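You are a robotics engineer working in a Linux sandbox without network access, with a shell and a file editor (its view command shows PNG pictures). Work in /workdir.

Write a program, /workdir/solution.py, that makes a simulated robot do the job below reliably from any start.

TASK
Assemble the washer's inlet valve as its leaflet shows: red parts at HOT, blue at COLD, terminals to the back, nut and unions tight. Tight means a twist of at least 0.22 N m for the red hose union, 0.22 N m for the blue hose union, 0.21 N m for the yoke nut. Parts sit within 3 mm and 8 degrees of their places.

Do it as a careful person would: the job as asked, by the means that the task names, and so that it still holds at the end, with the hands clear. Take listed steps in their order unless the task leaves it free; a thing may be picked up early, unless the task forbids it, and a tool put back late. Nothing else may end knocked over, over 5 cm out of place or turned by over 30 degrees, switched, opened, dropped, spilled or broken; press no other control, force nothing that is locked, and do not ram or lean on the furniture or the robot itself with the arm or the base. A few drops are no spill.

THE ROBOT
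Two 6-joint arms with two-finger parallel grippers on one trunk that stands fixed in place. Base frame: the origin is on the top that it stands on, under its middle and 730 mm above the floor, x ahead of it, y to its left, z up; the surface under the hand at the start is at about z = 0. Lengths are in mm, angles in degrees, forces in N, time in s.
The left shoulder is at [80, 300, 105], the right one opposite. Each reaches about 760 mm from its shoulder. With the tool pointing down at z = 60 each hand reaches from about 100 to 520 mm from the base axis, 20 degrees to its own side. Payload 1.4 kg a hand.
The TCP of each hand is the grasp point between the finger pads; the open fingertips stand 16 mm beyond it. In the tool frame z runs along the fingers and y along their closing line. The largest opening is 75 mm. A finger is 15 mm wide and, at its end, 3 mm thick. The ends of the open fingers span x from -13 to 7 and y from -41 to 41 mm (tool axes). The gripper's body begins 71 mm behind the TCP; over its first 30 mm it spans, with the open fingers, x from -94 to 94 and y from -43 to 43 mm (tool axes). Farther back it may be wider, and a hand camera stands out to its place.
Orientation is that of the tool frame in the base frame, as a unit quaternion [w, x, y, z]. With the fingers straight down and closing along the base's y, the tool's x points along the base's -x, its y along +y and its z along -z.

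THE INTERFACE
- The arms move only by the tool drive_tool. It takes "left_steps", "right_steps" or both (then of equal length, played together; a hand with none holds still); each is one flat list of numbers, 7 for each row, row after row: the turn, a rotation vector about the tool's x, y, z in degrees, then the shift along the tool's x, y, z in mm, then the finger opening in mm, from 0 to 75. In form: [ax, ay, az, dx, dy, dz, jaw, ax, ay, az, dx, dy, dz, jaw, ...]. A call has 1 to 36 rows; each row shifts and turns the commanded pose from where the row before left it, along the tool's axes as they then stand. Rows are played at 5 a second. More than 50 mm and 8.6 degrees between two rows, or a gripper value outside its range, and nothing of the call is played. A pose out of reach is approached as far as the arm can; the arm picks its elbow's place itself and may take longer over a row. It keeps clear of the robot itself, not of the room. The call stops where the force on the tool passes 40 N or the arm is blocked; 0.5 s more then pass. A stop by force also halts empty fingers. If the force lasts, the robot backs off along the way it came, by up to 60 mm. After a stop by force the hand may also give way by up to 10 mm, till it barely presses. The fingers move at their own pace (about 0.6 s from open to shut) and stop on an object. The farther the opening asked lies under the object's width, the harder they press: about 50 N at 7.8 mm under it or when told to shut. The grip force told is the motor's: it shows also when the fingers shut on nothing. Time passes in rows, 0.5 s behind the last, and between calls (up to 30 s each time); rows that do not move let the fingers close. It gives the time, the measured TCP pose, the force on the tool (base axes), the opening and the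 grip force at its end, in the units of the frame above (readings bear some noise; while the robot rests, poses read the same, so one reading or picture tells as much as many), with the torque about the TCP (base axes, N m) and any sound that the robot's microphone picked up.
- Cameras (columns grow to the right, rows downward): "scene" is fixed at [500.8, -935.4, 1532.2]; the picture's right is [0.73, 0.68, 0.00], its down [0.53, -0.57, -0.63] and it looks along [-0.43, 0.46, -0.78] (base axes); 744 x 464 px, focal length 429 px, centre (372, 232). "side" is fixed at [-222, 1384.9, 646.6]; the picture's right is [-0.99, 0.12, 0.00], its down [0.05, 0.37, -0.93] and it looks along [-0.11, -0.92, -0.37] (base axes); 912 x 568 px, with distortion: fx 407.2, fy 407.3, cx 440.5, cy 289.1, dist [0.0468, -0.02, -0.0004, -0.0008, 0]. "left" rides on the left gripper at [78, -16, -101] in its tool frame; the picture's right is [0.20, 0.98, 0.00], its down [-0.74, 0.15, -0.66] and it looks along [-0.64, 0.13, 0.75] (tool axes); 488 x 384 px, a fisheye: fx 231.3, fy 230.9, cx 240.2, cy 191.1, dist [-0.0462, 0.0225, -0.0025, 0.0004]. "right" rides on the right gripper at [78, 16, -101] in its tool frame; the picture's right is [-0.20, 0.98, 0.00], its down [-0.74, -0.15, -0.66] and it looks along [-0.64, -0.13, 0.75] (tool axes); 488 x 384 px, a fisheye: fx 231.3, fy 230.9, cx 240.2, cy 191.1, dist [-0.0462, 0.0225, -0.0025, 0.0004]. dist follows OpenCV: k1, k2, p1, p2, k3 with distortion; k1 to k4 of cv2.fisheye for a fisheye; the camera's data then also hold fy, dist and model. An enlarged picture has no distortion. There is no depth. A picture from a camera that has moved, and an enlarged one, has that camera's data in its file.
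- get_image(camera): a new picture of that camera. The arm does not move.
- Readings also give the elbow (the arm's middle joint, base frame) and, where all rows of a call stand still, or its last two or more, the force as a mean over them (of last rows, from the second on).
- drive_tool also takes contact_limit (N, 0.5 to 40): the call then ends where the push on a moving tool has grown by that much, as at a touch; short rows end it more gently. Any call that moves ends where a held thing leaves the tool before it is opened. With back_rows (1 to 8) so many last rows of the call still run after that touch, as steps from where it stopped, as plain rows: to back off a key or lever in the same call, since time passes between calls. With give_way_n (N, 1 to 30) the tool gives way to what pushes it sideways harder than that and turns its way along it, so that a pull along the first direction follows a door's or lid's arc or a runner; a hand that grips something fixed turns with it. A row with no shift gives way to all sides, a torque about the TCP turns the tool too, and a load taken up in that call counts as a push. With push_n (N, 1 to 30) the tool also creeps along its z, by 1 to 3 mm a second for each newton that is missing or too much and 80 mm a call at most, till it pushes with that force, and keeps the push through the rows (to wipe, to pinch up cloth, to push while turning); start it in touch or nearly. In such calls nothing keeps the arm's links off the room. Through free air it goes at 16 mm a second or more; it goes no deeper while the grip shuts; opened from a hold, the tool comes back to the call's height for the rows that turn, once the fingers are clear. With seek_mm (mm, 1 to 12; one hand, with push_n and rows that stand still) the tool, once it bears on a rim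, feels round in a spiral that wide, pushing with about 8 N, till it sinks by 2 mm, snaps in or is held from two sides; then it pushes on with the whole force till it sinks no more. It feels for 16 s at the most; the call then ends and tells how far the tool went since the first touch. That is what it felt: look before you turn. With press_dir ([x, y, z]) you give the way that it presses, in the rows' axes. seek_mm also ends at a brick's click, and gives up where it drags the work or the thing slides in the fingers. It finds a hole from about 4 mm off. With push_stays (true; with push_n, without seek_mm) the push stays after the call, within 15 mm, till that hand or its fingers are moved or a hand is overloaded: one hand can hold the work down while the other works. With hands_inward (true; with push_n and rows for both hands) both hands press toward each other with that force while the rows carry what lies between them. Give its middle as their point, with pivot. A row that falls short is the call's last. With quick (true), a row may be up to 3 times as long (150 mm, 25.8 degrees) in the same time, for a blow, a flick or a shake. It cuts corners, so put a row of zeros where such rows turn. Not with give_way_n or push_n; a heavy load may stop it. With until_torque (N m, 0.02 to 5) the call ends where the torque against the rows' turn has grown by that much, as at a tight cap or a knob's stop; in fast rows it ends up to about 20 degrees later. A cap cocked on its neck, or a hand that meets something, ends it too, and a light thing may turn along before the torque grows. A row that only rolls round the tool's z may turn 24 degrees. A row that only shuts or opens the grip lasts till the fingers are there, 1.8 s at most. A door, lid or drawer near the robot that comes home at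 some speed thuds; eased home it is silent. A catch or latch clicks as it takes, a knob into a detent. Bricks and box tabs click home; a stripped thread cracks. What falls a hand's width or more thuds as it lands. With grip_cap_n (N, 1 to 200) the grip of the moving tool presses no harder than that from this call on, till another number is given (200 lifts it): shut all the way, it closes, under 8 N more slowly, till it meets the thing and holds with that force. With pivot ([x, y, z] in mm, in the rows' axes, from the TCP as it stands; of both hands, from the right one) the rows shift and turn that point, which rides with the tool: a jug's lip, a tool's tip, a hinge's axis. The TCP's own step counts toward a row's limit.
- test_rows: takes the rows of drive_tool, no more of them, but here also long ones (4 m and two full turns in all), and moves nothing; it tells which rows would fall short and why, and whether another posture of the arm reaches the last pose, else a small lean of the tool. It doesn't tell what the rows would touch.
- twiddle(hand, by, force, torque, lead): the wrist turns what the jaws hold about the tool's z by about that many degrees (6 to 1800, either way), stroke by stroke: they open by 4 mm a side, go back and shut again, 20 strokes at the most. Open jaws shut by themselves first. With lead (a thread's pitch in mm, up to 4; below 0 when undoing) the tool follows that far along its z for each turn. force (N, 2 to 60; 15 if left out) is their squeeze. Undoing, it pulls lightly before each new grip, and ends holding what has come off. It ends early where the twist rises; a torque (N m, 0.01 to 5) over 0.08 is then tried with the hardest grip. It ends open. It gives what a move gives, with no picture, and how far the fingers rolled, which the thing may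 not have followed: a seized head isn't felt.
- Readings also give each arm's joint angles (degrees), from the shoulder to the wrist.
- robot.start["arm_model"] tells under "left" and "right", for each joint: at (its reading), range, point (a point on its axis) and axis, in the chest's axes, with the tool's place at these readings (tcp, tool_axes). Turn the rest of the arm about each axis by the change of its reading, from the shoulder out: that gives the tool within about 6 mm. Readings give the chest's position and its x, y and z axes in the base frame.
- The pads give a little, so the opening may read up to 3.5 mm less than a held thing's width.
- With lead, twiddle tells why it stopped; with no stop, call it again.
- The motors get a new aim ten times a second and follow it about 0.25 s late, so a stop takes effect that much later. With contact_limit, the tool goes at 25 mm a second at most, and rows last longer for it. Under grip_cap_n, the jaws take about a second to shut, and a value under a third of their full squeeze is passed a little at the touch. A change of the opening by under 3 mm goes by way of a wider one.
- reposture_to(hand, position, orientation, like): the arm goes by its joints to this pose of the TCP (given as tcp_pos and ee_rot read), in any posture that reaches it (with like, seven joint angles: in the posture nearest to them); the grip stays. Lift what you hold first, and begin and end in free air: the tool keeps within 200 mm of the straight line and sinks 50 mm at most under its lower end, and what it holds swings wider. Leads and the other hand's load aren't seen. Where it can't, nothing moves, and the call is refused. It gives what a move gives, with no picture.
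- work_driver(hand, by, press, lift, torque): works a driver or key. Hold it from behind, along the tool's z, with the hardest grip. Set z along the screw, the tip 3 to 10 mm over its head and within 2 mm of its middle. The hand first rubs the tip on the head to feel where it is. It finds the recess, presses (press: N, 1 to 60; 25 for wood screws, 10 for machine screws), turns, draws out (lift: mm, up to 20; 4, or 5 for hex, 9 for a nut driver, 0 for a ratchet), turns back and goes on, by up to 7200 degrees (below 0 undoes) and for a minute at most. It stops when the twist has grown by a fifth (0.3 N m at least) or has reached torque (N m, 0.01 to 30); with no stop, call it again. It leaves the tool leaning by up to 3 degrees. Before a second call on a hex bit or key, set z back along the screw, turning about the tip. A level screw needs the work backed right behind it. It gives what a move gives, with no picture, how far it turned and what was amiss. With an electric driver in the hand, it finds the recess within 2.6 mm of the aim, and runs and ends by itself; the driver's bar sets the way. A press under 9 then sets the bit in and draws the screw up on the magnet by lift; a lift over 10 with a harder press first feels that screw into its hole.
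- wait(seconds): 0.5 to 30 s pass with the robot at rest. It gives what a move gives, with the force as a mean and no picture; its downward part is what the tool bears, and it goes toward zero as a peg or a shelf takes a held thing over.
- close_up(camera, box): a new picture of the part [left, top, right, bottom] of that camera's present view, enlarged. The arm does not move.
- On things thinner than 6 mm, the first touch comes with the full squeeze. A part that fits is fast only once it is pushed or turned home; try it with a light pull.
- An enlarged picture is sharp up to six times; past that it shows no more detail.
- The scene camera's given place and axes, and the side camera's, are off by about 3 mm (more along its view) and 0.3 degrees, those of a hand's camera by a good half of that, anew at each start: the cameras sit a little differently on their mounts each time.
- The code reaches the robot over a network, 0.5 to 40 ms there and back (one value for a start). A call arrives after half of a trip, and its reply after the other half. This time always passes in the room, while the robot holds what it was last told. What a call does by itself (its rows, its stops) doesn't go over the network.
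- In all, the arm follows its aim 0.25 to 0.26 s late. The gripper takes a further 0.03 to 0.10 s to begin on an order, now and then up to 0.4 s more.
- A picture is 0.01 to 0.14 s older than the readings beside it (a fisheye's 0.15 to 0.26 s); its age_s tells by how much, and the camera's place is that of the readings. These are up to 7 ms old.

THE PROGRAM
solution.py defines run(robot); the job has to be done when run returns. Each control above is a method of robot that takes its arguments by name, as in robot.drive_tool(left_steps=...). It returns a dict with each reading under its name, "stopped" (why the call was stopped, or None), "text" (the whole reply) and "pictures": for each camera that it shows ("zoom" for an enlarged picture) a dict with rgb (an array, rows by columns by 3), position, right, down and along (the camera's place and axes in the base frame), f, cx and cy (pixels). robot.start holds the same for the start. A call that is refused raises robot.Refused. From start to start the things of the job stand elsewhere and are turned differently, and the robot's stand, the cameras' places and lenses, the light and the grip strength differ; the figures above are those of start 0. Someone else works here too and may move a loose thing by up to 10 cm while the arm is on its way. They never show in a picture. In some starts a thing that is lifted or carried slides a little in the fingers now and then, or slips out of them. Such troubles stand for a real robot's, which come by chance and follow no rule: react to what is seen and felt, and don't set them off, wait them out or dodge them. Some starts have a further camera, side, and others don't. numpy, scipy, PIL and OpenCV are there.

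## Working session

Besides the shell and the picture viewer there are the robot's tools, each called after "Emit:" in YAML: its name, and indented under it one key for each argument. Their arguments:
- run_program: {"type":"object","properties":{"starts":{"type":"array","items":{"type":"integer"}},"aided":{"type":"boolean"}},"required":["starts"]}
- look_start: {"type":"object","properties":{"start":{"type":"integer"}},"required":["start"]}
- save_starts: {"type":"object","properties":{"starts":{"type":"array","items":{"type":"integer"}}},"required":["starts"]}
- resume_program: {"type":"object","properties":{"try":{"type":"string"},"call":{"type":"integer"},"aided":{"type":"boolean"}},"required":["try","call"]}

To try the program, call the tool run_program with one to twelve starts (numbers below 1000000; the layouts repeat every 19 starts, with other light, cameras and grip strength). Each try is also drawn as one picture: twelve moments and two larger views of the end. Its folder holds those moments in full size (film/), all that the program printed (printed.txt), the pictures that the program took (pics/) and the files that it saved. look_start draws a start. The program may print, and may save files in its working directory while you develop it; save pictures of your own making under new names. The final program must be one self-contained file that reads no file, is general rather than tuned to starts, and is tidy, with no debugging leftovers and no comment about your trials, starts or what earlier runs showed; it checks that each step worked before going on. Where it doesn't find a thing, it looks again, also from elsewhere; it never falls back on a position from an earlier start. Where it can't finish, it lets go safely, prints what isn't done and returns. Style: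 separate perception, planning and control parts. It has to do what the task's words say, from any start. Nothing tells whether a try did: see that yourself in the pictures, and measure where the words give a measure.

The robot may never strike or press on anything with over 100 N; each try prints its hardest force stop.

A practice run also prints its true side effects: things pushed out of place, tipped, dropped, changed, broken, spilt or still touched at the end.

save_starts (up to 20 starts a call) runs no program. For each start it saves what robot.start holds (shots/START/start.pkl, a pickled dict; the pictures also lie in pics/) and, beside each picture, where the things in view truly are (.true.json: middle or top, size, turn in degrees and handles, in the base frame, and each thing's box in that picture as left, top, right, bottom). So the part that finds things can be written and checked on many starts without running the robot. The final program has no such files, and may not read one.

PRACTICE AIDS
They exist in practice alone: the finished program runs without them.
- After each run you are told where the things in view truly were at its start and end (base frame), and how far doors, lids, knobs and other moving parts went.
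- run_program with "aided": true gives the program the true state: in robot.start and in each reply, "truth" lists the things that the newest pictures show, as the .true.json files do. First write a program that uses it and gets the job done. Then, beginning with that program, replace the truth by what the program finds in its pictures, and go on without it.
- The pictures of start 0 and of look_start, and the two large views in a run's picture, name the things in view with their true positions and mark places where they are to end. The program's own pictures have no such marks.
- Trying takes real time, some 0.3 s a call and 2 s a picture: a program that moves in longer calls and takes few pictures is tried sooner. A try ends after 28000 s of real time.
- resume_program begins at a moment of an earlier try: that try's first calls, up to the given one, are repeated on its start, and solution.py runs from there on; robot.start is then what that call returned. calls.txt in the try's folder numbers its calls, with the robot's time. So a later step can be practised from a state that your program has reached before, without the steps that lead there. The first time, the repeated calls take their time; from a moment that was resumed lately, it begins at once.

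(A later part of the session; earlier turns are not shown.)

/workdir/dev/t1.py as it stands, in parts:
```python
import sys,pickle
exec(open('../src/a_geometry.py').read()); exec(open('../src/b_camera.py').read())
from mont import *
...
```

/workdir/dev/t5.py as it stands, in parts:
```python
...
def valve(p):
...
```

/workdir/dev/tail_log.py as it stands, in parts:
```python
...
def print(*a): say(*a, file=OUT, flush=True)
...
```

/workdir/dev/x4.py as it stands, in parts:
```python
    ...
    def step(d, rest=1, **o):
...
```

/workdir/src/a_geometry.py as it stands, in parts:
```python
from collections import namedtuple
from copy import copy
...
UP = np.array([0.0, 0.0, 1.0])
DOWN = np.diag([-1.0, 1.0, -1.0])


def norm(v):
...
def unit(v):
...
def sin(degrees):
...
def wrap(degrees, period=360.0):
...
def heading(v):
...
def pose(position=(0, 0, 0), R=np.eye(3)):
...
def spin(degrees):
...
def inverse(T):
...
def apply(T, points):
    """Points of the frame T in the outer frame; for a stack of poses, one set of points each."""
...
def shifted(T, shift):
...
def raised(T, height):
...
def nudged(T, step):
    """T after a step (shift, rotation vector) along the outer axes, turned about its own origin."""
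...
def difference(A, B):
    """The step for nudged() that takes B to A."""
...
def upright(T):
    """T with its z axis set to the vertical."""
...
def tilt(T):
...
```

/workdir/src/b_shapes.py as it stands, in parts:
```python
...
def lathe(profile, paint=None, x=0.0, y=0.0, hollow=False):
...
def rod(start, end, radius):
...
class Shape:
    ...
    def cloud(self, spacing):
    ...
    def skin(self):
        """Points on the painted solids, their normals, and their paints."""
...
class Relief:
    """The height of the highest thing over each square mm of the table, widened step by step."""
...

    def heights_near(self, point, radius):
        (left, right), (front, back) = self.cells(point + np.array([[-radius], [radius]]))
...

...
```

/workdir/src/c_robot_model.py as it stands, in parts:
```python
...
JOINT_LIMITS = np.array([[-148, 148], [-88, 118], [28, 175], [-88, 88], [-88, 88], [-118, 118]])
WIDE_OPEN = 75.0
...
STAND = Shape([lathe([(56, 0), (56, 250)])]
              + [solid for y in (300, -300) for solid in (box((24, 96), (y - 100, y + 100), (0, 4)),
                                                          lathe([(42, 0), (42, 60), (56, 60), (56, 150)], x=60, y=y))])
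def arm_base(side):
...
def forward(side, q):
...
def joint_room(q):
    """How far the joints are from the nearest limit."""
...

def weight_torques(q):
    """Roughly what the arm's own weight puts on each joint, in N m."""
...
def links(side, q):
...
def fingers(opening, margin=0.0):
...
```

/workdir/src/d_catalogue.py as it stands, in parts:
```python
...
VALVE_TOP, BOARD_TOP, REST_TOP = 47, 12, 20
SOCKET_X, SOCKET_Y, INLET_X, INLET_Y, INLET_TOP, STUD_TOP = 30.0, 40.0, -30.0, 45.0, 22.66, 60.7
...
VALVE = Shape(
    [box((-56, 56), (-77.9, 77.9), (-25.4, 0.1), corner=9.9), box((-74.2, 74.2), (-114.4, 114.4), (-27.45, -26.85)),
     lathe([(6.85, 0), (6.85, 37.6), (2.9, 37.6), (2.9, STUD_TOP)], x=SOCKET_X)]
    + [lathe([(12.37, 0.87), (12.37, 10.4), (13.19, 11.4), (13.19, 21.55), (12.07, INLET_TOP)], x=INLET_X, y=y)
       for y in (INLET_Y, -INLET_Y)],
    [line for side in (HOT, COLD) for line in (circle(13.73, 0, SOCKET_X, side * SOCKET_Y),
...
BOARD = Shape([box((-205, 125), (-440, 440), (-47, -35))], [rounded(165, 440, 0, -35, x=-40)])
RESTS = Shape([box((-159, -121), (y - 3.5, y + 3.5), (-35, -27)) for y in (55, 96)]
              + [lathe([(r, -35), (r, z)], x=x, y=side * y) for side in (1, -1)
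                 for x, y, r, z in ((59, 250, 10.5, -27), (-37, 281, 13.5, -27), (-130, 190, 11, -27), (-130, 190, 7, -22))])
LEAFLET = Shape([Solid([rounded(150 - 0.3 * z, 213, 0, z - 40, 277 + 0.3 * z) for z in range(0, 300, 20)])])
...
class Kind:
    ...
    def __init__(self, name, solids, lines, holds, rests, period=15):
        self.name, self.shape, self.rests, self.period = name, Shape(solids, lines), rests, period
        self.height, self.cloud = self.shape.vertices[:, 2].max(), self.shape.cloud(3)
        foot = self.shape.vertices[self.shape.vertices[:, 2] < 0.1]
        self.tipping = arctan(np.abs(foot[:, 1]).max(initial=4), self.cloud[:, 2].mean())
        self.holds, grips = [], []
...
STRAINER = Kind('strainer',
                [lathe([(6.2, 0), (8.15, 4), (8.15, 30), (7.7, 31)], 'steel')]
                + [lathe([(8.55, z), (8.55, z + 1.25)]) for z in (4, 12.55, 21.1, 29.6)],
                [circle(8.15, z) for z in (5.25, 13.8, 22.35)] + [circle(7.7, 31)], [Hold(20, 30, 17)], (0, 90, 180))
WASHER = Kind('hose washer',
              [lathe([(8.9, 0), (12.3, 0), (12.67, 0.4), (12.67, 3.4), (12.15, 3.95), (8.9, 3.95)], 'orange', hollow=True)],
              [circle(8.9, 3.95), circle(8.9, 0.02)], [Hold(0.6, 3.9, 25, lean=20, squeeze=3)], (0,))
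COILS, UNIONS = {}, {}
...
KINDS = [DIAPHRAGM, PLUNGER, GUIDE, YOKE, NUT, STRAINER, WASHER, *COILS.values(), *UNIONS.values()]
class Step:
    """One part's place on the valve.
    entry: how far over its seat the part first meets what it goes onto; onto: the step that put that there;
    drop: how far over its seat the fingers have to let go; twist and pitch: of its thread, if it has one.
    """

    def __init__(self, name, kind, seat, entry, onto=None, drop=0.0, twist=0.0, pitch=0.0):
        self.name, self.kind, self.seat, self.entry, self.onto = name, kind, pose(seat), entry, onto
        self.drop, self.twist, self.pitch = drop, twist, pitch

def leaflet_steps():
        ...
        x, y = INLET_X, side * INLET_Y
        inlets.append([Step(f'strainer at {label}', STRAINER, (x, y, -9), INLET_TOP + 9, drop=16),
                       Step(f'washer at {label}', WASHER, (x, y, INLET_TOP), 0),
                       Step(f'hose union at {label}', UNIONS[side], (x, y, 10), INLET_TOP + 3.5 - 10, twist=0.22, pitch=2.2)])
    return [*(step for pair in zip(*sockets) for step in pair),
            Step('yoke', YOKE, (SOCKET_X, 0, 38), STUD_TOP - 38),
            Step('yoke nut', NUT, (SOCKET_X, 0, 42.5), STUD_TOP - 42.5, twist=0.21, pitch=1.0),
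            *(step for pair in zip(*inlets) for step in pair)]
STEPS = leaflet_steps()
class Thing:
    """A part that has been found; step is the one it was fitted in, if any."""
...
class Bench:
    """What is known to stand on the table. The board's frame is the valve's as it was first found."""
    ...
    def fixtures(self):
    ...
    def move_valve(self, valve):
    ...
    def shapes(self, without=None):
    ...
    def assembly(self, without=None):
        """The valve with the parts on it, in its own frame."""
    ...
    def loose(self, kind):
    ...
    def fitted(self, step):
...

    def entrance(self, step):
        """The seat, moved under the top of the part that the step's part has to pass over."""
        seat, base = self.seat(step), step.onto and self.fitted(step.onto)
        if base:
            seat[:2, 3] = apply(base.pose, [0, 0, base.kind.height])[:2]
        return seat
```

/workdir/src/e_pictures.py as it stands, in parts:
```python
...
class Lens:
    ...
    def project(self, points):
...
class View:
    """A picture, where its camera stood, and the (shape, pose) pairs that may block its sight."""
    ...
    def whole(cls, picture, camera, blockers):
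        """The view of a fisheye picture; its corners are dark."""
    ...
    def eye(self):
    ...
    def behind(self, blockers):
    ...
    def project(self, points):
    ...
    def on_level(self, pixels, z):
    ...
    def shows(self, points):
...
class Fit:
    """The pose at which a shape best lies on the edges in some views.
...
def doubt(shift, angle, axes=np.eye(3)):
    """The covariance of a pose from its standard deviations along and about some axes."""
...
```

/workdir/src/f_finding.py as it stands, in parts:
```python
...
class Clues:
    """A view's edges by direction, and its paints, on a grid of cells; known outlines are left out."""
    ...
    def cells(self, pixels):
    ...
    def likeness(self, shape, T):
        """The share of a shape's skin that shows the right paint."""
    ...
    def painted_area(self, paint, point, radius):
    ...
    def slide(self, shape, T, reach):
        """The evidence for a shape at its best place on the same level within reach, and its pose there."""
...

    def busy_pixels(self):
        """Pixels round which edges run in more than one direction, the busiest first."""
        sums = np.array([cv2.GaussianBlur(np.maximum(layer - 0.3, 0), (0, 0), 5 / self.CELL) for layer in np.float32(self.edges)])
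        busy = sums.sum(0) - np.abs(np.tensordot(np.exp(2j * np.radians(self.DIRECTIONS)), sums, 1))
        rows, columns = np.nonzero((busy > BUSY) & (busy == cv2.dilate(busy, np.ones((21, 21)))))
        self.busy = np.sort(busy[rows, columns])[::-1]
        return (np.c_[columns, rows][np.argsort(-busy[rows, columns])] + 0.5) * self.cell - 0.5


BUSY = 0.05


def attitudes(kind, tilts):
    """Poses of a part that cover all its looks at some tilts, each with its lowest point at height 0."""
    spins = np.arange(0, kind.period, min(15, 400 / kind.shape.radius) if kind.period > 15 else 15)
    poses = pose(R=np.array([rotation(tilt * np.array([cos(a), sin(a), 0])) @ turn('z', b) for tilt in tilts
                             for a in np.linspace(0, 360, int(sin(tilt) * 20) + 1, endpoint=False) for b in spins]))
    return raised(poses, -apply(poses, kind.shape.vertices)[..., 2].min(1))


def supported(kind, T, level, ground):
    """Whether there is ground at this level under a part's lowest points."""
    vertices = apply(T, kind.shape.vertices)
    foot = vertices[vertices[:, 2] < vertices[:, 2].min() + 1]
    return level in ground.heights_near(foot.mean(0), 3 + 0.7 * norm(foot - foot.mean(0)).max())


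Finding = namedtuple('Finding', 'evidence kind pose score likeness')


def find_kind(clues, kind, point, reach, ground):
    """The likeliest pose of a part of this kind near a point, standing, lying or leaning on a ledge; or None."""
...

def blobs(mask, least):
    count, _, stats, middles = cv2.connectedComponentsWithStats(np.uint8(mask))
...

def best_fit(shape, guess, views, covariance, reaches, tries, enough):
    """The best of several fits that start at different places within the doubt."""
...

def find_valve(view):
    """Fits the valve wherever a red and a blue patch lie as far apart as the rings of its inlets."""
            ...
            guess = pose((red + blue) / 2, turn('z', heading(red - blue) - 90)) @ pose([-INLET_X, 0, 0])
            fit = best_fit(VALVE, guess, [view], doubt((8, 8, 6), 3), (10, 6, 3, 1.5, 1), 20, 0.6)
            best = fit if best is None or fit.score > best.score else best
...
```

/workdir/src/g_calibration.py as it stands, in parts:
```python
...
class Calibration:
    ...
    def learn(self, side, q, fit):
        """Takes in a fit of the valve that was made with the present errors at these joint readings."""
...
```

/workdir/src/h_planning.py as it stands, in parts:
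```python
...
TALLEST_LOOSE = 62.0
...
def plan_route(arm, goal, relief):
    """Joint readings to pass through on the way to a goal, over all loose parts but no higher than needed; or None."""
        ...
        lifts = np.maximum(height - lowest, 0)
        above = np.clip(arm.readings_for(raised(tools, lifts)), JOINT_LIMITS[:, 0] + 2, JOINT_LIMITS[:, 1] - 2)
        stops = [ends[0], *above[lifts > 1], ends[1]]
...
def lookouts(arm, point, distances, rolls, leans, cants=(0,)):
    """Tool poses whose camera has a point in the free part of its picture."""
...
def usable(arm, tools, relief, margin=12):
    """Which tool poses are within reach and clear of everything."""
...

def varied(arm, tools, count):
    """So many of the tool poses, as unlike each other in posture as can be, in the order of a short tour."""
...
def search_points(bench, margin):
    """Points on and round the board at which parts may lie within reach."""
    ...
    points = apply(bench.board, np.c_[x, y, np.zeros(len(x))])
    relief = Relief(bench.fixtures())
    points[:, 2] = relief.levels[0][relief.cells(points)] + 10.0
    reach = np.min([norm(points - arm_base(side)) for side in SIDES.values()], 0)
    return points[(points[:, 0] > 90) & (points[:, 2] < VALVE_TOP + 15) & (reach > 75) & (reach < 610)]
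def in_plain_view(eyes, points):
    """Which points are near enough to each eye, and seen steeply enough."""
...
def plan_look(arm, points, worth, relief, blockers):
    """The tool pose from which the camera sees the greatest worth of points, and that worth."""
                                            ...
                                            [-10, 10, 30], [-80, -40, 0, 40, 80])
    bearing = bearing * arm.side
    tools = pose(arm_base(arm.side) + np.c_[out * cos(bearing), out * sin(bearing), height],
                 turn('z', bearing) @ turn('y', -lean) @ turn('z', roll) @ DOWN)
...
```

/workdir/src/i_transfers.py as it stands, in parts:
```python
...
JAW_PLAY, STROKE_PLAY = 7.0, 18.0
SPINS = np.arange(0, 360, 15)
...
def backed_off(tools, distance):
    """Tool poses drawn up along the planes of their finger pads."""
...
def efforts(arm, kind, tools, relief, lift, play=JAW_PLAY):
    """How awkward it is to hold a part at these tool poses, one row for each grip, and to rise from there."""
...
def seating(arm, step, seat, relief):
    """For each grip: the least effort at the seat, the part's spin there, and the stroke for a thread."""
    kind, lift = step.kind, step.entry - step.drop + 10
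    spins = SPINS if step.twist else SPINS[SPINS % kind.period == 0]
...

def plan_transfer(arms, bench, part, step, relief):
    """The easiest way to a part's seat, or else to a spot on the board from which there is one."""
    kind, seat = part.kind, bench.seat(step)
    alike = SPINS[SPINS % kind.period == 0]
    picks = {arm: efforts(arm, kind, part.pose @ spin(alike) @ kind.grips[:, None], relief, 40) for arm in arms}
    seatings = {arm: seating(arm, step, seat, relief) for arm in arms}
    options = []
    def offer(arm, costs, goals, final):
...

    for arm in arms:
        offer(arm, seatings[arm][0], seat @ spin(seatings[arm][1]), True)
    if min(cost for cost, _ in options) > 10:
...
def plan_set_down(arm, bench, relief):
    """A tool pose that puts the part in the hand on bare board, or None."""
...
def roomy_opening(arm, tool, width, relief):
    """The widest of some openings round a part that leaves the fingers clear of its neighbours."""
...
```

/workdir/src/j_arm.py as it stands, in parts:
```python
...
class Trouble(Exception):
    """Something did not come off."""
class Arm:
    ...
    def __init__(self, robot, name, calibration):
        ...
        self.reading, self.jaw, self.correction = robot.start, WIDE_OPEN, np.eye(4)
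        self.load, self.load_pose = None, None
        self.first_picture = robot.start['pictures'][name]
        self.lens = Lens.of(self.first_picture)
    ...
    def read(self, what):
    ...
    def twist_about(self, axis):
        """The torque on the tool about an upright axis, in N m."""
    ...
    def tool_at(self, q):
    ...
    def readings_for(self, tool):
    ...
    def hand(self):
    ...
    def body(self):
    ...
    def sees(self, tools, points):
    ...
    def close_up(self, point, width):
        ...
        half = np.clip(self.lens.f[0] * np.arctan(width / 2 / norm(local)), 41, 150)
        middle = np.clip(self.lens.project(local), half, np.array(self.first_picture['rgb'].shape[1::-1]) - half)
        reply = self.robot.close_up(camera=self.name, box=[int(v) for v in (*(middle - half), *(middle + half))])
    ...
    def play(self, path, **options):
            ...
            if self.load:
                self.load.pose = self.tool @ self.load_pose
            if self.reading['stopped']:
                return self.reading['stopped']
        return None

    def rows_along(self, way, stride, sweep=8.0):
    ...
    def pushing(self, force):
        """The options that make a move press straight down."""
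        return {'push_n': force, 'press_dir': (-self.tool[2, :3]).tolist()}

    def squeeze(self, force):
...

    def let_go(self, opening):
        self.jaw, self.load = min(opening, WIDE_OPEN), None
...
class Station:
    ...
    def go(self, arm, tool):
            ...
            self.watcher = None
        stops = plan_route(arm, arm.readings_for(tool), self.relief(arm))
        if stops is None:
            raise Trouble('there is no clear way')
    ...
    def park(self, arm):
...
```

View /tmp/m.png

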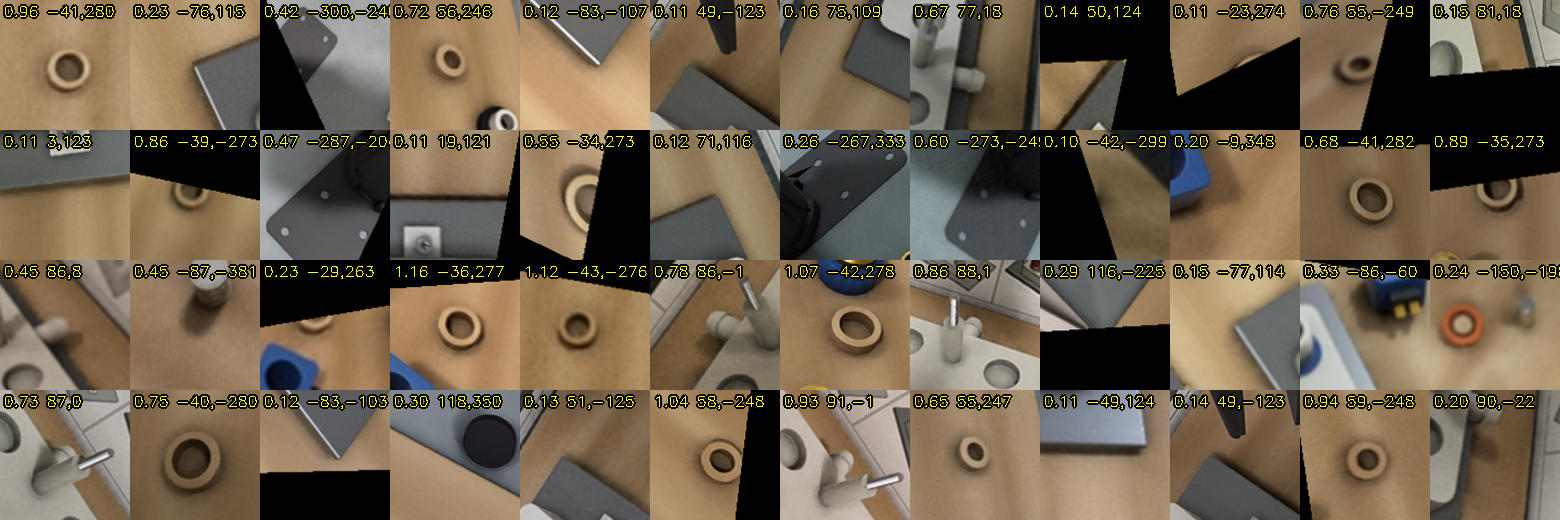

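```bash
cd /workdir; cp -r src old/src_$(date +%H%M); python3 - <<'E'
import re
def edit(p,*pairs):
    s=open(p).read()
    for a,b in pairs:
        assert a in s,(p,a)
        s=s.replace(a,b)
    open(p,'w').write(s)
edit('src/a_geometry.py',("from collections import namedtuple","from collections import Counter, namedtuple"),("DOWN = np.diag([-1.0, 1.0, -1.0])\n","DOWN = np.diag([-1.0, 1.0, -1.0])\nRANDOM = np.random.default_rng(0)\n"))
edit('src/d_catalogue.py',
("""     lathe([(6.85, 0), (6.85, 37.6), (2.9, 37.6), (2.9, STUD_TOP)], x=SOCKET_X)]""","""     lathe([(6.85, 0), (6.85, 37.6), (2.9, 37.6), (2.9, STUD_TOP)], x=SOCKET_X),
     rod(np.array([56.0, 0, -13]), np.array([79.0, 0, -13]), 7.5)]"""),
("""              + [lathe([(r, -35), (r, z)], x=x, y=side * y) for side in (1, -1)
                 for x, y, r, z in ((59, 250, 10.5, -27), (-37, 281, 13.5, -27), (-130, 190, 11, -27), (-130, 190, 7, -22))])""",
"""              + [lathe([(r - 4, -35), (r, -35), (r, z), (r - 4, z)], x=x, y=side * y, hollow=True) for side in (1, -1)
                 for x, y, r, z in ((59, 250, 10.5, -27), (-37, 281, 13.5, -27), (-130, 190, 11, -27), (-130, 190, 7, -22))])"""),
("""        self.height, self.cloud = self.shape.vertices[:, 2].max(), self.shape.cloud(3)
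""","""        self.height, self.cloud = self.shape.vertices[:, 2].max(), self.shape.cloud(3)
        self.paint = Counter(self.shape.skin[2]).most_common(1)[0][0]
"""),
("""    drop: how far over its seat the fingers have to let go; twist and pitch: of its thread, if it has one.
""","""    drop: how far over its seat the fingers have to let go; thread, pitch and twist: of its thread, if any.
"""),
("drop=0.0, twist=0.0, pitch=0.0):","drop=0.0, thread=0.0, pitch=0.0, twist=0.0):"),
("self.drop, self.twist, self.pitch = drop, twist, pitch","self.drop, self.thread, self.pitch, self.twist = drop, thread, pitch, twist"),
("""        inlets.append([Step(f'strainer at {label}', STRAINER, (x, y, -9), INLET_TOP + 9, drop=16),
                       Step(f'washer at {label}', WASHER, (x, y, INLET_TOP), 0),
                       Step(f'hose union at {label}', UNIONS[side], (x, y, 10), INLET_TOP + 3.5 - 10, twist=0.22, pitch=2.2)])
""","""        strainer = Step(f'strainer at {label}', STRAINER, (x, y, 0.5), 22.2, drop=4)
        washer = Step(f'washer at {label}', WASHER, (x, y, INLET_TOP), 9, strainer, drop=2)
        union = Step(f'hose union at {label}', UNIONS[side], (x, y, 10), 21.5, washer, thread=9, pitch=2.2, twist=0.22)
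        inlets.append([strainer, washer, union])
"""),
("STUD_TOP - 42.5, twist=0.21, pitch=1.0)","STUD_TOP - 42.5, thread=7, pitch=1.0, twist=0.21)"),
("""    def entrance(self, step):
        \"\"\"The seat, moved under the top of the part that the step's part has to pass over.\"\"\"
        seat, base = self.seat(step), step.onto and self.fitted(step.onto)
        if base:
            seat[:2, 3] = apply(base.pose, [0, 0, base.kind.height])[:2]
        return seat
""","""    def way_in(self, step, height):
        \"\"\"Where a part belongs at some height over its seat: it follows the lean of what it passes over.\"\"\"
        seat, base = self.seat(step), self.fitted(step.onto) if step.onto and not step.thread else None
        aside = (apply(base.pose, [0, 0, base.kind.height]) - seat[:3, 3]) * [1, 1, 0] if base else 0
        return shifted(seat, aside * np.clip(height / step.entry, 0, 1) + height * UP)

    def next_step(self):
        return next((step for step in STEPS if not self.fitted(step)), None)

    def missing(self):
        return Counter(step.kind for step in STEPS) - Counter(thing.kind for thing in self.things)

    def enter(self, kind, T):
        \"\"\"Adds a part in place of any loose one that was thought to be there.\"\"\"
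        thing = Thing(kind, T)
        self.things = [other for other in self.things if other.step or norm(other.middle - thing.middle) > 13] + [thing]
        return thing

    def forget(self, things):
        self.things = [thing for thing in self.things if thing not in things]

    def is_seated(self, part, step, slack=0.0):
        \"\"\"Whether a part is in its place, or no more than slack over it.\"\"\"
        off = inverse(self.seat(step)) @ part.pose
        spun = abs(wrap(heading(upright(off)[:3, 0]), part.kind.period)) if part.kind.period > 90 else 0
        return norm(off[:2, 3]) < 2.5 and -3 < off[2, 3] < 2.3 + slack and tilt(off) < 9 and spun < 4.5
"""))
s=open('src/f_finding.py').read()
a=s.index('    def busy_pixels');b=s.index('def attitudes')
s=s[:a]+'''    def busy_pixels(self):
        """Pixels round which edges run in more than one direction, the busiest first."""
        sums = np.array([cv2.GaussianBlur(np.maximum(layer - 0.3, 0), (0, 0), 5 / self.CELL) for layer in np.float32(self.edges)])
        busy = sums.sum(0) - np.abs(np.tensordot(np.exp(2j * np.radians(self.DIRECTIONS)), sums, 1))
        rows, columns = np.nonzero((busy > 0.22) & (busy == cv2.dilate(busy, np.ones((21, 21)))))
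        return (np.c_[columns, rows][np.argsort(-busy[rows, columns])] + 0.5) * self.cell - 0.5


def best_fit(shape, guess, views, covariance, enough, reaches=(2, 1, 0.5, 0.3)):
    """A fit from the guess; unless that scores enough, also from the likeliest poses within the doubt."""
    best = Fit(shape, guess, views, covariance, reaches)
    reach, scatter = 3 * np.sqrt(np.diag(covariance)[:3].max()), RANDOM.multivariate_normal(np.zeros(6), covariance, 30)
    for view in views:
        if best.score < enough:
            clues = Clues(view, apply(guess, shape.middle))
            slid = [clues.slide(shape, T, reach) for T in [guess, *nudged(guess, scatter)]]
            for _, start in slid[:1] + sorted(slid[1:], key=lambda found: -found[0])[:4]:
                fit = Fit(shape, guess, views, covariance, reaches, start)
                best = fit if fit.score > best.score + 0.02 else best
    return best


def unexplained(view, point, bench):
    """Points round which a view shows more than the fixtures would, the most striking first."""
    pixels = Clues(view, point, [(VALVE, bench.valve), (BOARD, bench.board), (RESTS, bench.board)]).busy_pixels()
    pixels = pixels[view.behind([(LEAFLET, bench.board), (STAND, np.eye(4))]).shows(view.on_level(pixels, 0))]
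    high, low = view.on_level(pixels, VALVE_TOP + 8), view.on_level(pixels, BOARD_TOP + 10)
    return np.where((bench.ground.height(high) >= VALVE_TOP)[:, None], high, low)


'''+s[b:]
a=s.index("Finding = namedtuple");b=s.index("def blobs(")
s=s[:a]+'''def guesses(clues, kind, point, reach, ground):
    """The likeliest poses of a part near a point: standing, lying, or leaning on a ledge."""
    view, shape, found = clues.view, kind.shape, []
    levels = ground.heights_near(point, reach + 15) & {0, BOARD_TOP, REST_TOP, VALVE_TOP}
    for level in levels:
        leans = [lean for lean in (20, 42) if level < max(levels) and sin(lean) * shape.radius < 20]
        for T in raised(attitudes(kind, [*kind.rests, *leans]), level):
            middle = apply(T, shape.middle)
            evidence, T = clues.slide(shape, shifted(T, view.on_level(view.project(point), middle[2]) - middle), reach)
            if supported(kind, T, level, ground):
                found.append((evidence, T))
    poses = [T for _, T in sorted(found, key=lambda guess: -guess[0])]
    return poses[:4] + [T for T in poses[4:] if tilt(T) < 1][:1]


def recognise(view, point, kinds, bench, hints=()):
    """The kind and pose of the part that best accounts for what a view shows near a point, or None."""
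    clues = Clues(view, point, [(VALVE, bench.valve), (BOARD, bench.board)])
    best, most = None, 0
    for kind in kinds:
        shape = kind.shape
        if clues.painted_area(kind.paint, point, shape.radius + 10) < 0.15 * shape.radius ** 2:
            continue
        for T in [*guesses(clues, kind, point, 10 + 0.7 * shape.radius, bench.ground), *hints]:
            standing = tilt(T) < 1
            fit = Fit(shape, T, [view], doubt((3, 3, 1), (0.3, 0.3, 8) if standing else 4), (2, 1, 0.6, 0.4))
            evidence = clues.slide(shape, fit.pose, 0)[0] * (1.3 if standing else 1)
            if fit.score > 0.4 and clues.likeness(shape, fit.pose) > 0.55 and evidence > max(most, 15 + 0.05 * shape.radius ** 2):
                best, most = (kind, fit.pose), evidence
    return best


'''+s[b:]
a=s.index("def best_fit(shape, guess, views, covariance, reaches, tries");b=s.index("def find_valve")
s=s[:a]+s[b:]
s=s.replace("best_fit(VALVE, guess, [view], doubt((8, 8, 6), 3), (10, 6, 3, 1.5, 1), 20, 0.6)","best_fit(VALVE, guess, [view], doubt((12, 12, 8), 4), 0.7, (6, 3, 1.5, 1))")
open('src/f_finding.py','w').write(s)
edit('src/b_shapes.py',("    def heights_near(","""    def height(self, points):
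        return self.levels[0][self.cells(points)]

    def heights_near("""))
edit('src/h_planning.py',("""    relief = Relief(bench.fixtures())
    points[:, 2] = relief.levels[0][relief.cells(points)] + 10.0
""","""    points[:, 2] = bench.ground.height(points) + 10.0
"""),
("    bearing = bearing * arm.side\n","    bearing, out, roll = (bearing + RANDOM.uniform(-7, 7)) * arm.side, out + RANDOM.uniform(-30, 30), roll + RANDOM.uniform(-20, 20)\n"),
("""def varied(""",'''def hover(arm, tool):
    """A tool pose over another one with the fingers over all loose parts, as far as the arm reaches."""
    lowest = apply(tool, fingers(WIDE_OPEN).vertices)[:, 2].min()
    return arm.tool_at(within_limits(arm.readings_for(backed_off(tool, max(TALLEST_LOOSE + 8 - lowest, 35)))))


def varied('''),
("np.clip(arm.readings_for(raised(tools, lifts)), JOINT_LIMITS[:, 0] + 2, JOINT_LIMITS[:, 1] - 2)","within_limits(arm.readings_for(raised(tools, lifts)))"))
edit('src/c_robot_model.py',("def weight_torques(",'''def within_limits(q):
    return np.clip(q, JOINT_LIMITS[:, 0] + 2, JOINT_LIMITS[:, 1] - 2)


def weight_torques('''))
edit('src/i_transfers.py',("""    alike = SPINS[SPINS % kind.period == 0]
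    picks = {arm: efforts(arm, kind, part.pose @ spin(alike) @ kind.grips[:, None], relief, 40) for arm in arms}
""","""    alike = SPINS[SPINS % kind.period == 0]
    picks = {arm: efforts(arm, kind, part.pose @ spin(alike) @ kind.grips[:, None], relief, 40) for arm in pickers or arms}
"""),("def plan_transfer(arms, bench, part, step, relief):","def plan_transfer(arms, bench, part, step, relief, pickers=None):"),
("""    for arm in arms:
        offer(arm, seatings""","""    for arm in picks:
        offer(arm, seatings"""),("""            for arm in arms:
                costs = efforts(arm, kind, stands @ (poses""","""            for arm in picks:
                costs = efforts(arm, kind, stands @ (poses"""),
("kind, lift = step.kind, step.entry - step.drop + 10","kind, lift = step.kind, step.entry - step.drop + 10"))
edit('src/j_arm.py',
("self.load, self.load_pose = None, None\n","self.load, self.load_pose, self.load_width = None, None, 0.0\n"),
("""        middle = np.clip(self.lens.project(local), half,""","""        aside = self.lens.project(local) - self.lens.centre
        middle = self.lens.centre + unit(aside) * min(norm(aside), 265 - 1.2 * half)
        middle = np.clip(middle, half,"""),
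("""                self.load.pose = self.tool @ self.load_pose
""","""                self.load.pose = self.tool @ self.load_pose
                if self.opening < self.load_width - 6:
                    self.load = None
                    raise Trouble('it slipped out of the fingers')
"""),
("""        return {'push_n': force, 'press_dir': (-self.tool[2, :3]).tolist()}
""","""        lower = inverse(self.read_pose) @ forward(self.side, self.readings_for(raised(self.tool, -10)))
        return {'push_n': force, 'press_dir': unit(lower[:3, 3]).tolist()}

    def press(self, force):
        self.play([self.q] * 5, **self.pushing(force))

    def rise(self, height):
        \"\"\"Draws the tool up between its finger pads' planes, as far as the arm reaches.\"\"\"
        start = self.tool
        path = self.rows_along(lambda shares: within_limits(self.readings_for(backed_off(start, height * shares[:, None]))), 15)
        return self.play([*path, path[-1]])
"""),
("""    def let_go(self""","""    def take(self, part, load_pose):
        self.load, self.load_pose, self.load_width = part, load_pose, self.opening

    def let_go(self"""),
("""        stops = plan_route(arm, arm.readings_for(tool), self.relief(arm))
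""","""        goal = arm.readings_for(tool)
        stops = plan_route(arm, goal, self.relief(arm)) if joint_room(goal) > -1 else None
"""))
E
cat > src/k_scout.py <<'E'
# =============================================================================
# Control: looking for things and at them
# =============================================================================

SURE = 0.35


class Scout:
    """Takes the cameras to where they are needed, and keeps the bench up to date with what they see."""

    def __init__(self, station):
        self.station, self.lost = station, set()

    @property
    def bench(self):
        return self.station.bench

    def get_bearings(self):
        """Finds the valve with each arm, and learns that arm's errors from views in many postures."""
        station, calibration = self.station, self.station.calibration
        for arm in station.arms:
            fit = self.seek_valve(arm)
            calibration.learn(arm.side, arm.q, fit)
            station.bench = Bench(calibration.valve)
            tools = lookouts(arm, calibration.valve[:3, 3], [200, 240, 290], [-70, -35, 0, 35, 70], [0, 12, 25], [-20, 0, 20])
            for tool in varied(arm, tools[usable(arm, tools, station.relief(arm), 18) & (tools[:, 2, 3] > 135)], 7):
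                station.go(arm, tool)
                view = arm.close_up(calibration.valve[:3, 3], 230)
                fit = best_fit(VALVE, calibration.valve, [view], doubt(8, 2.5), 0.7, (8, 4, 2, 1, 0.6))
                if fit.score > 0.5:
                    calibration.learn(arm.side, arm.q, fit)
            station.bench = Bench(calibration.valve)
            station.park(arm)

    def seek_valve(self, arm):
        middle = self.bench.valve[:3, 3] if self.bench else np.array([380.0, 0.0, VALVE_TOP])
        for x, y in ((0, 0), (0, 80), (0, -80), (-60, 40), (-60, -40), (0, 170), (0, -170), (-120, 100), (-120, -100)):
            point = middle + [x, y, 0]
            tools = lookouts(arm, point, [330, 290], [0], [12, 24])
            for tool in tools[usable(arm, tools, self.station.relief(arm))][:1]:
                self.station.go(arm, tool)
                fit = find_valve(arm.close_up(point, 360))
                if fit:
                    return fit
        raise Trouble('the valve is not to be found')

    def search(self, kinds, near=None):
        """Looks for missing parts of some kinds: first round a place, then on the board and ever farther off it."""
        points = search_points(self.bench, 180)
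        areas = [] if near is None else [points[norm((points - near)[:, :2]) < radius] for radius in (50, 140)]
        for area in [*areas, search_points(self.bench, 80), points]:
            self.survey(area, lambda: not set(kinds) & set(self.bench.missing()))

    def survey(self, points, enough):
        """Looks at all the points that can be seen, or till there is enough."""
        station, worth = self.station, np.ones(len(points))
        for arm in sorted(station.arms, key=lambda arm: -arm.side * points[:, 1].sum()):
            other = station.other(arm)
            own = norm(points - arm_base(arm.side)) < norm(points - arm_base(other.side)) + 30
            if worth @ own < 1 or enough():
                continue
            station.park(other)
            arm.jaw, arm.correction = 10.0, np.eye(4)
            for _ in range(10):
                tool, gain = plan_look(arm, points[own], worth[own], station.relief(arm), self.high_things(arm))
                if gain < 1.2 or enough():
                    break
                station.go(arm, tool)
                self.look_round(arm, points, worth, own)

    def high_things(self, arm):
        return self.station.other(arm).body() + [(STAND, np.eye(4)), (self.bench.assembly(), self.bench.valve)]

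    def look_round(self, arm, points, worth, own):
        """Examines enlarged views of the points that are in sight, and takes the worth off them."""
        blockers = self.high_things(arm) + [(links(arm.side, arm.q), np.eye(4))]
        camera = arm.tool @ arm.mount
        sighted = in_plain_view(camera[:3, 3], points) & arm.sees(arm.tool[None], points)[0]
        wanted = sighted & own & View.whole(arm.first_picture, camera, blockers).shows(points) & (worth > 0)
        tried = []
        while wanted.sum() > 1:
            near = norm(points[wanted, None] - points[wanted]) < 110
            middle = points[wanted][near[near.sum(1).argmax()]].mean(0)
            view = arm.close_up(middle, 260)
            self.examine(arm, view, middle, points, tried)
            view = view.behind(blockers)
            seen = sighted & np.all([view.shows(points + [*shift, 0]) for shift in 12 * np.r_[np.eye(2), -np.eye(2)]], 0)
            worth[wanted & (norm(points - middle) < 110)] *= 0.3
            worth[seen] = 0
            wanted &= ~seen & (norm(points - middle) >= 110)

    def examine(self, arm, view, middle, area, tried):
        """Takes a closer look at each unknown thing that a view shows in an area, and enters the parts among them."""
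        bench, arms = self.bench, self.station.other(arm).body() + [(links(arm.side, arm.q), np.eye(4))]
        for point in unexplained(view.behind(arms), middle, bench):
            far = view.eye + (point - view.eye) * view.eye[2] / (view.eye[2] - point[2])
            kinds = self.lost & set(bench.missing()) if not view.behind([(VALVE, bench.valve)]).shows(far[None])[0] else KINDS
            known = [(thing.kind.shape, thing.pose) for thing in bench.things]
            if (not kinds or norm((area - point)[:, :2]).min() > 25 or any(norm(point - other) < 14 for other in tried)
                    or not view.behind(known).shows(far + 6 * np.r_[np.eye(3), -np.eye(3)]).all()
                    or not arm.sees(arm.tool[None], point[None]).all()):
                continue
            tried.append(point)
            found = recognise(arm.close_up(point, 100).behind(arms + known), point, kinds, bench)
            if found:
                bench.enter(*found)

    def confirm(self, arm, part):
        """Finds a part anew from over its place, and any unknown thing beside it."""
        bench, middle = self.bench, part.middle
        view = arm.close_up(middle, 100 + part.kind.shape.radius)
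        others = [(thing.kind.shape, thing.pose) for thing in bench.things if thing is not part] + [(VALVE, bench.valve)]
        found = recognise(view.behind(others), middle, [part.kind], bench, [part.pose])
        if found is None:
            raise Trouble('it is not where it was')
        part.pose = found[1]
        self.examine(arm, view, middle, middle + 40 * np.r_[np.eye(3), -np.eye(3)], [])

    def find_again(self, part, step):
        """Finds a part after a mishap: over its seat if it was near that, else wherever it has got to."""
        bench, station, place = self.bench, self.station, part.middle
        if norm((place - bench.seat(step)[:3, 3])[:2]) < 25:
            arm = min(station.arms, key=lambda arm: norm(arm.tool[:3, 3] - place))
            self.look_at_seat(arm, step)
            last = part.pose
            for guess in (bench.seat(step) @ spin(heading((inverse(bench.valve) @ last)[:3, 0])), last):
                part.pose = guess
                if self.measure_at_valve(arm, part, doubt((2, 2, 4), 6), 0.45):
                    return
        bench.forget([thing for thing in bench.things if thing is part or not thing.step and norm(thing.middle - place) < 50])
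        self.lost.add(part.kind)
        self.search([part.kind], place)

    def look_at_seat(self, arm, step):
        station, point = self.station, self.bench.seat(step)[:3, 3]
        station.post(station.other(arm))
        arm.jaw = WIDE_OPEN
        tools = lookouts(arm, point, [220, 250], [-70, -35, 0, 35, 70], [0, 12, 25])
        tools = tools[usable(arm, tools, station.relief(arm)) & arm.sees(tools, point[None])[:, 0]]
        if len(tools):
            station.go(arm, varied(arm, tools, 1)[0])

    def measure(self, arm, part, covariance):
        """Sets a part's pose right by a close view. Tells whether it was there."""
        view = arm.close_up(part.middle, part.kind.shape.radius * 2.4 + 25).behind(self.bench.shapes(without=part))
        return self.adopt(part, best_fit(part.kind.shape, part.pose, [view], covariance, 1), view, SURE)

    @staticmethod
    def adopt(part, fit, view, least):
        if fit.score < least:
            return False
        part.pose = fit.pose
        return True

    def anchored_view(self, arm, part, width):
        """A close view of a part at the valve, after setting the arm right by what it sees of the valve."""
        station, bench = self.station, self.bench
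        view = arm.close_up(part.middle, max(width, part.kind.shape.radius * 2.4)).behind(station.other(arm).body())
        around = view.behind([(part.kind.shape, part.pose)])
        fit = Fit(bench.assembly(part), bench.valve, [around], doubt(1.5, 0.3), (3, 1.5, 0.8, 0.5))
        if fit.score < 0.5:
            wider = best_fit(bench.assembly(part), bench.valve, [around], doubt((6, 6, 1.5), (0.3, 0.3, 3)), 1, (3, 1.5, 0.8, 0.5))
            fit = wider if wider.score > max(fit.score + 0.05, SURE) else fit
        off = difference(fit.pose, bench.valve)
        if station.watcher is arm and (norm(off[:2]) > 1.5 or abs(off[5]) > 0.8):
            bench.move_valve(nudged(bench.valve, off * [1, 1, 0, 0, 0, 1]))
        correction = bench.valve @ inverse(fit.pose)
        arm.correction, view.camera = correction @ arm.correction, correction @ view.camera
        return view

    def views_at_valve(self, worker, part):
        """A close view of a part at the valve from each hand."""
        station, watcher = self.station, self.station.other(worker)
        station.post(watcher)
        views = [self.anchored_view(watcher, part, 150), self.anchored_view(worker, part, 110)][::-1]
        station.watcher = watcher
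        for view in views:
            view.blockers = worker.body() + watcher.body()
        return views

    def measure_at_valve(self, worker, part, covariance, least=SURE):
        """Sets a part's pose right by a view from each hand. Tells whether it was there."""
        views = [view.behind([(self.bench.assembly(part), self.bench.valve)]) for view in self.views_at_valve(worker, part)]
        if worker.load is part:
            part.pose = worker.tool @ worker.load_pose
        found = self.adopt(part, best_fit(part.kind.shape, part.pose, views, covariance, 0.7), views[0], least)
        if worker.load is part:
            worker.load_pose = inverse(worker.tool) @ part.pose
        return found
E
cat > src/l_hands.py <<'E'
# =============================================================================
# Control: picking, fitting and screwing
# =============================================================================

TIGHTNESS = 2.0


class Hands:
    """The moves that touch parts. Each raises Trouble unless it is seen or felt to have worked."""

    def __init__(self, station, scout):
        self.station, self.scout = station, scout

    @property
    def bench(self):
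        return self.station.bench

    def pick(self, part, transfer, lift):
        """Takes up a part that the hand hovers over."""
        arm, hold, grip = transfer[:3]
        if norm(difference(backed_off(part.pose @ grip, 7), arm.tool)[3:]) > 10:
            self.station.go(arm, hover(arm, part.pose @ grip))
            self.scout.confirm(arm, part)
        arm.jaw = roomy_opening(arm, part.pose @ grip, hold.width, Relief(self.bench.shapes(without=part)))
        arm.line(backed_off(part.pose @ grip, 30))
        for _ in range(3):
            arm.line(backed_off(part.pose @ grip, 7), stride=12, rest=3)
            expected = part.middle
            if not self.scout.measure(arm, part, doubt((2.5, 2.5, 1.5), (0.5, 0.5, 3) if tilt(part.pose) < 3 else 2.5)):
                raise Trouble('it is not where it was')
            if norm(part.middle - expected) < 3:
                break
        arm.line(part.pose @ grip, contact_limit=12)
        arm.settle(part.pose @ grip, 0.8, contact_limit=12)
        arm.squeeze(hold.squeeze)
        if not hold.width - 5 < arm.opening < hold.width + 3.5:
            raise Trouble('the grip failed')
        slid = difference(inverse(arm.tool) @ part.pose, inverse(grip)) * [1, 0, 1, 0, 1, 0]
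        arm.take(part, nudged(inverse(grip), slid))
        arm.rise(lift)
        self.check_load(arm)

    @staticmethod
    def play_in_hand(arm):
        """How a part may have shifted between the finger pads."""
        return doubt((1.5, 0.3, 1.5), (1, 5, 1), arm.tool)

    def check_load(self, arm):
        if not self.scout.measure(arm, arm.load, self.play_in_hand(arm)):
            raise Trouble('it is not in the hand as it should be')
        arm.load_pose = inverse(arm.tool) @ arm.load.pose

    def set_down(self, arm, tool):
        """Puts the part in the hand on the board, with the tool at about this pose."""
        self.station.go(arm, raised(tool, 8))
        arm.line(raised(tool, -6), stride=3, contact_limit=7)
        arm.press(3)
        if tilt(arm.load.pose) < arm.load.kind.tipping:
            arm.load.pose = upright(arm.load.pose)
        arm.let_go(arm.opening + 12)
        arm.rise(40)

    def free(self, arm):
        """Empties a hand without harm, and takes it up."""
        if arm.load:
            arm.rise(45)
            tool = plan_set_down(arm, self.bench, self.station.relief(arm))
            if tool is None:
                raise Trouble('there is no place to put it down')
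            self.station.park(self.station.other(arm))
            self.set_down(arm, tool)
        elif arm.tool[2, 3] < 140:
            arm.let_go(max(arm.jaw, arm.opening + 10))
            arm.rise(40)

    def aim(self, arm, step, height):
        """The tool pose that has the part in the hand on its way in at some height, turned no more than it has to be."""
        place, period = self.bench.way_in(step, height), step.kind.period
        spun = heading((inverse(place) @ upright(arm.load.pose))[:3, 0])
        return place @ spin(spun if period < 90 else spun - wrap(spun, period)) @ inverse(arm.load_pose)

    def insert(self, step, transfer):
        """Brings the part in the hand down onto its seat, or onto its thread."""
        arm, part = transfer.arm, transfer.arm.load
        self.station.go(arm, raised(transfer.goal @ inverse(arm.load_pose), step.entry + 10))
        for _ in range(7):
            if not self.scout.measure_at_valve(arm, part, self.play_in_hand(arm) + doubt(1, 1)):
                raise Trouble('it is not in the hand as it should be')
            height = min(difference(part.pose, self.bench.seat(step))[2], step.entry)
            if height < step.drop + step.thread + 1.5:
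                return
            for gap in (6, 4, 2.2, 0.8):
                goal = self.aim(arm, step, height + gap)
                arm.line(goal)
                if gap < 6 and norm(difference(arm.tool, goal)[:2]) < 0.4:
                    break
            goal = self.aim(arm, step, step.drop or step.thread - 3)
            arm.line(goal, stride=4, contact_limit=min(15, 2 * transfer.hold.squeeze))
            if not step.drop:
                arm.press(7)
        raise Trouble('it does not go in')

    def withdraw(self, step, transfer):
        transfer.arm.let_go(transfer.hold.width + JAW_PLAY + 3)
        transfer.arm.rise(step.entry - step.drop + 10)

    def screw(self, part, step, transfer):
        """Turns a part down its thread, stroke by stroke, until it is tight."""
        arm, stroke, bench = transfer.arm, transfer.stroke, self.bench
        start = spin(heading((inverse(bench.seat(step)) @ transfer.goal)[:3, 0]))
        height = difference(part.pose, bench.seat(step))[2]
        for number in range(int((step.thread + 5) / step.pitch * 360 / stroke)):
            if arm.load is None:
                part.pose = raised(bench.seat(step) @ start, height)
                if number % 3 == 1 and self.scout.measure_at_valve(arm, part, doubt((0.5, 0.5, 1.5), (1, 1, 6))):
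                    height = difference(part.pose, bench.seat(step))[2]
                arm.settle(raised(bench.seat(step) @ start, height) @ transfer.grip, 1.0)
                arm.squeeze(transfer.hold.squeeze)
                arm.take(part, inverse(transfer.grip))
            if self.turn_down(arm, step, stroke, height < 1 + step.pitch * stroke / 360):
                return
            height -= step.pitch * stroke / 360
            arm.let_go(transfer.hold.width + STROKE_PLAY)
            back = difference(bench.seat(step) @ start @ transfer.grip, arm.tool)[5] % 360
            arm.swivel(bench.seat(step), back if back < 270 else back - 360, lift=6, until_torque=0.3)
        raise Trouble('it does not get tight')

    def turn_down(self, arm, step, stroke, gently):
        """One clockwise stroke. Tells whether it made the part tight."""
        seat, start = self.bench.seat(step), arm.tool

        def left():
            return stroke - (20 - difference(arm.tool, start)[5]) % 360 + 20

        for _ in range(8):
            if left() > 4:
                arm.swivel(seat, -left(), sweep=4 if gently else 8, rest=0, until_torque=0.2, **arm.pushing(4))
            for _ in range(12 if left() > 4 else 0):
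                arm.swivel(seat, -2.5, rest=2, **arm.pushing(8))
                if arm.twist_about(seat) > step.twist * TIGHTNESS:
                    return True
                if arm.twist_about(seat) < 0.13 or left() < 4:
                    break
        return False
E
cat > src/m_job.py <<'E'
# =============================================================================
# The job
# =============================================================================

class Job:
    """Works through the leaflet's steps in their order, and gets over mishaps."""

    MOST_MISHAPS = 7

    def __init__(self, robot):
        self.station = Station(robot)
        self.scout = Scout(self.station)
        self.hands = Hands(self.station, self.scout)
        self.part = None

    @property
    def bench(self):
        return self.station.bench

    def do(self):
        self.scout.get_bearings()
        self.scout.survey(search_points(self.bench, 80), lambda: not self.bench.missing())
        mishaps, muddled = Counter(), False
        while step := self.bench.next_step():
            try:
                if muddled:
                    self.recover(step)
                muddled = False
                self.install(step)
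            except Trouble as trouble:
                print(f'{step.name}: {trouble}')
                mishaps[step], muddled = mishaps[step] + 1, True
                if mishaps[step] > self.MOST_MISHAPS:
                    return

    def install(self, step):
        part = self.part = self.choose(step)
        if step.thread or not self.bench.is_seated(part, step):
            if self.bench.is_seated(part, step, step.thread + 1):
                transfer = self.return_to_thread(part, step)
            else:
                transfer = self.fetch(part, step)
                self.hands.insert(step, transfer)
            if step.thread:
                self.hands.screw(part, step, transfer)
            self.hands.withdraw(step, transfer)
            part.pose = self.bench.seat(step) @ spin(heading((inverse(self.bench.valve) @ part.pose)[:3, 0]))
            if not (self.scout.measure_at_valve(transfer.arm, part, doubt(1.5, 3)) and self.bench.is_seated(part, step)):
                raise Trouble('it does not sit in its place')
        part.step, self.part = step, None

    def choose(self, step):
        """The loose part to use for a step: one that is at the seat already, else the one most to the seat's side."""
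        if not self.bench.loose(step.kind):
            self.scout.search([step.kind])
        if not self.bench.loose(step.kind):
            raise Trouble('the part is not to be found')
        seat = self.bench.seat(step)[:3, 3]
        return min(self.bench.loose(step.kind),
                   key=lambda part: (norm((part.middle - seat)[:2]) > 25, -part.middle[1] * step.seat[1, 3]))

    def plan(self, part, step, pickers=None):
        transfer = plan_transfer(self.station.arms, self.bench, part, step, Relief(self.bench.shapes(without=part)), pickers)
        if transfer is None:
            raise Trouble('there is no way to take it')
        return transfer

    def hover_over(self, part, transfer):
        """Gets the other arm out of the way, and takes the planned one over a part."""
        arm, other = transfer.arm, self.station.other(transfer.arm)
        if transfer.final and (part.middle - self.bench.valve[:3, 3])[1] * other.side < 60:
            self.station.post(other)
        else:
            self.station.park(other)
        arm.jaw, arm.correction = WIDE_OPEN, np.eye(4)
        self.station.go(arm, hover(arm, part.pose @ transfer.grip))

    def fetch(self, part, step):
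        """Gets a part into a hand in a grip that can seat it, by way of the board if need be."""
        for _ in range(5):
            transfer = self.plan(part, step)
            self.hover_over(part, transfer)
            seen = part.pose
            self.scout.confirm(transfer.arm, part)
            if not alike(part.kind, part.pose, seen):
                continue
            transfer = self.plan(part, step, [transfer.arm])
            at_valve = norm((part.middle - self.bench.seat(step)[:3, 3])[:2]) < 25
            self.hands.pick(part, transfer, step.entry + 10 if at_valve else 25)
            if transfer.final:
                return transfer
            self.station.park(self.station.other(transfer.arm))
            self.hands.set_down(transfer.arm, transfer.goal @ inverse(transfer.arm.load_pose))
        raise Trouble('it cannot be brought into the right grip')

    def return_to_thread(self, part, step):
        part.pose = upright(part.pose)
        transfer = self.plan(part, step)
        part.pose = raised(transfer.goal, difference(part.pose, transfer.goal)[2])
        self.hover_over(part, transfer)
        self.scout.views_at_valve(transfer.arm, part)
        transfer.arm.jaw = transfer.hold.width + STROKE_PLAY
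        return transfer

    def recover(self, step):
        """Frees the hands, and finds out where the part in work is now."""
        for arm in self.station.arms:
            if arm.load and self.bench.is_seated(arm.load, step, step.thread + 1):
                arm.let_go(arm.opening + JAW_PLAY)
            self.hands.free(arm)
        if self.part in self.bench.things:
            self.scout.find_again(self.part, step)

    def finish(self):
        """Leaves the hands empty and clear, and tells what is not done."""
        for arm in self.station.arms:
            try:
                self.hands.free(arm)
                self.station.park(arm)
            except Trouble as trouble:
                print(f'{arm.name} arm: {trouble}')
        undone = [step.name for step in STEPS if not (self.bench and self.bench.fitted(step))]
        print('Not done: ' + ', '.join(undone) if undone else 'The valve is assembled.')


def run(robot):
    job = Job(robot)
    try:
        job.do()
    except (Trouble, robot.Refused) as trouble:
        print(f'Stopped: {trouble}')
    job.finish()
E
```

```text
(no output)
```

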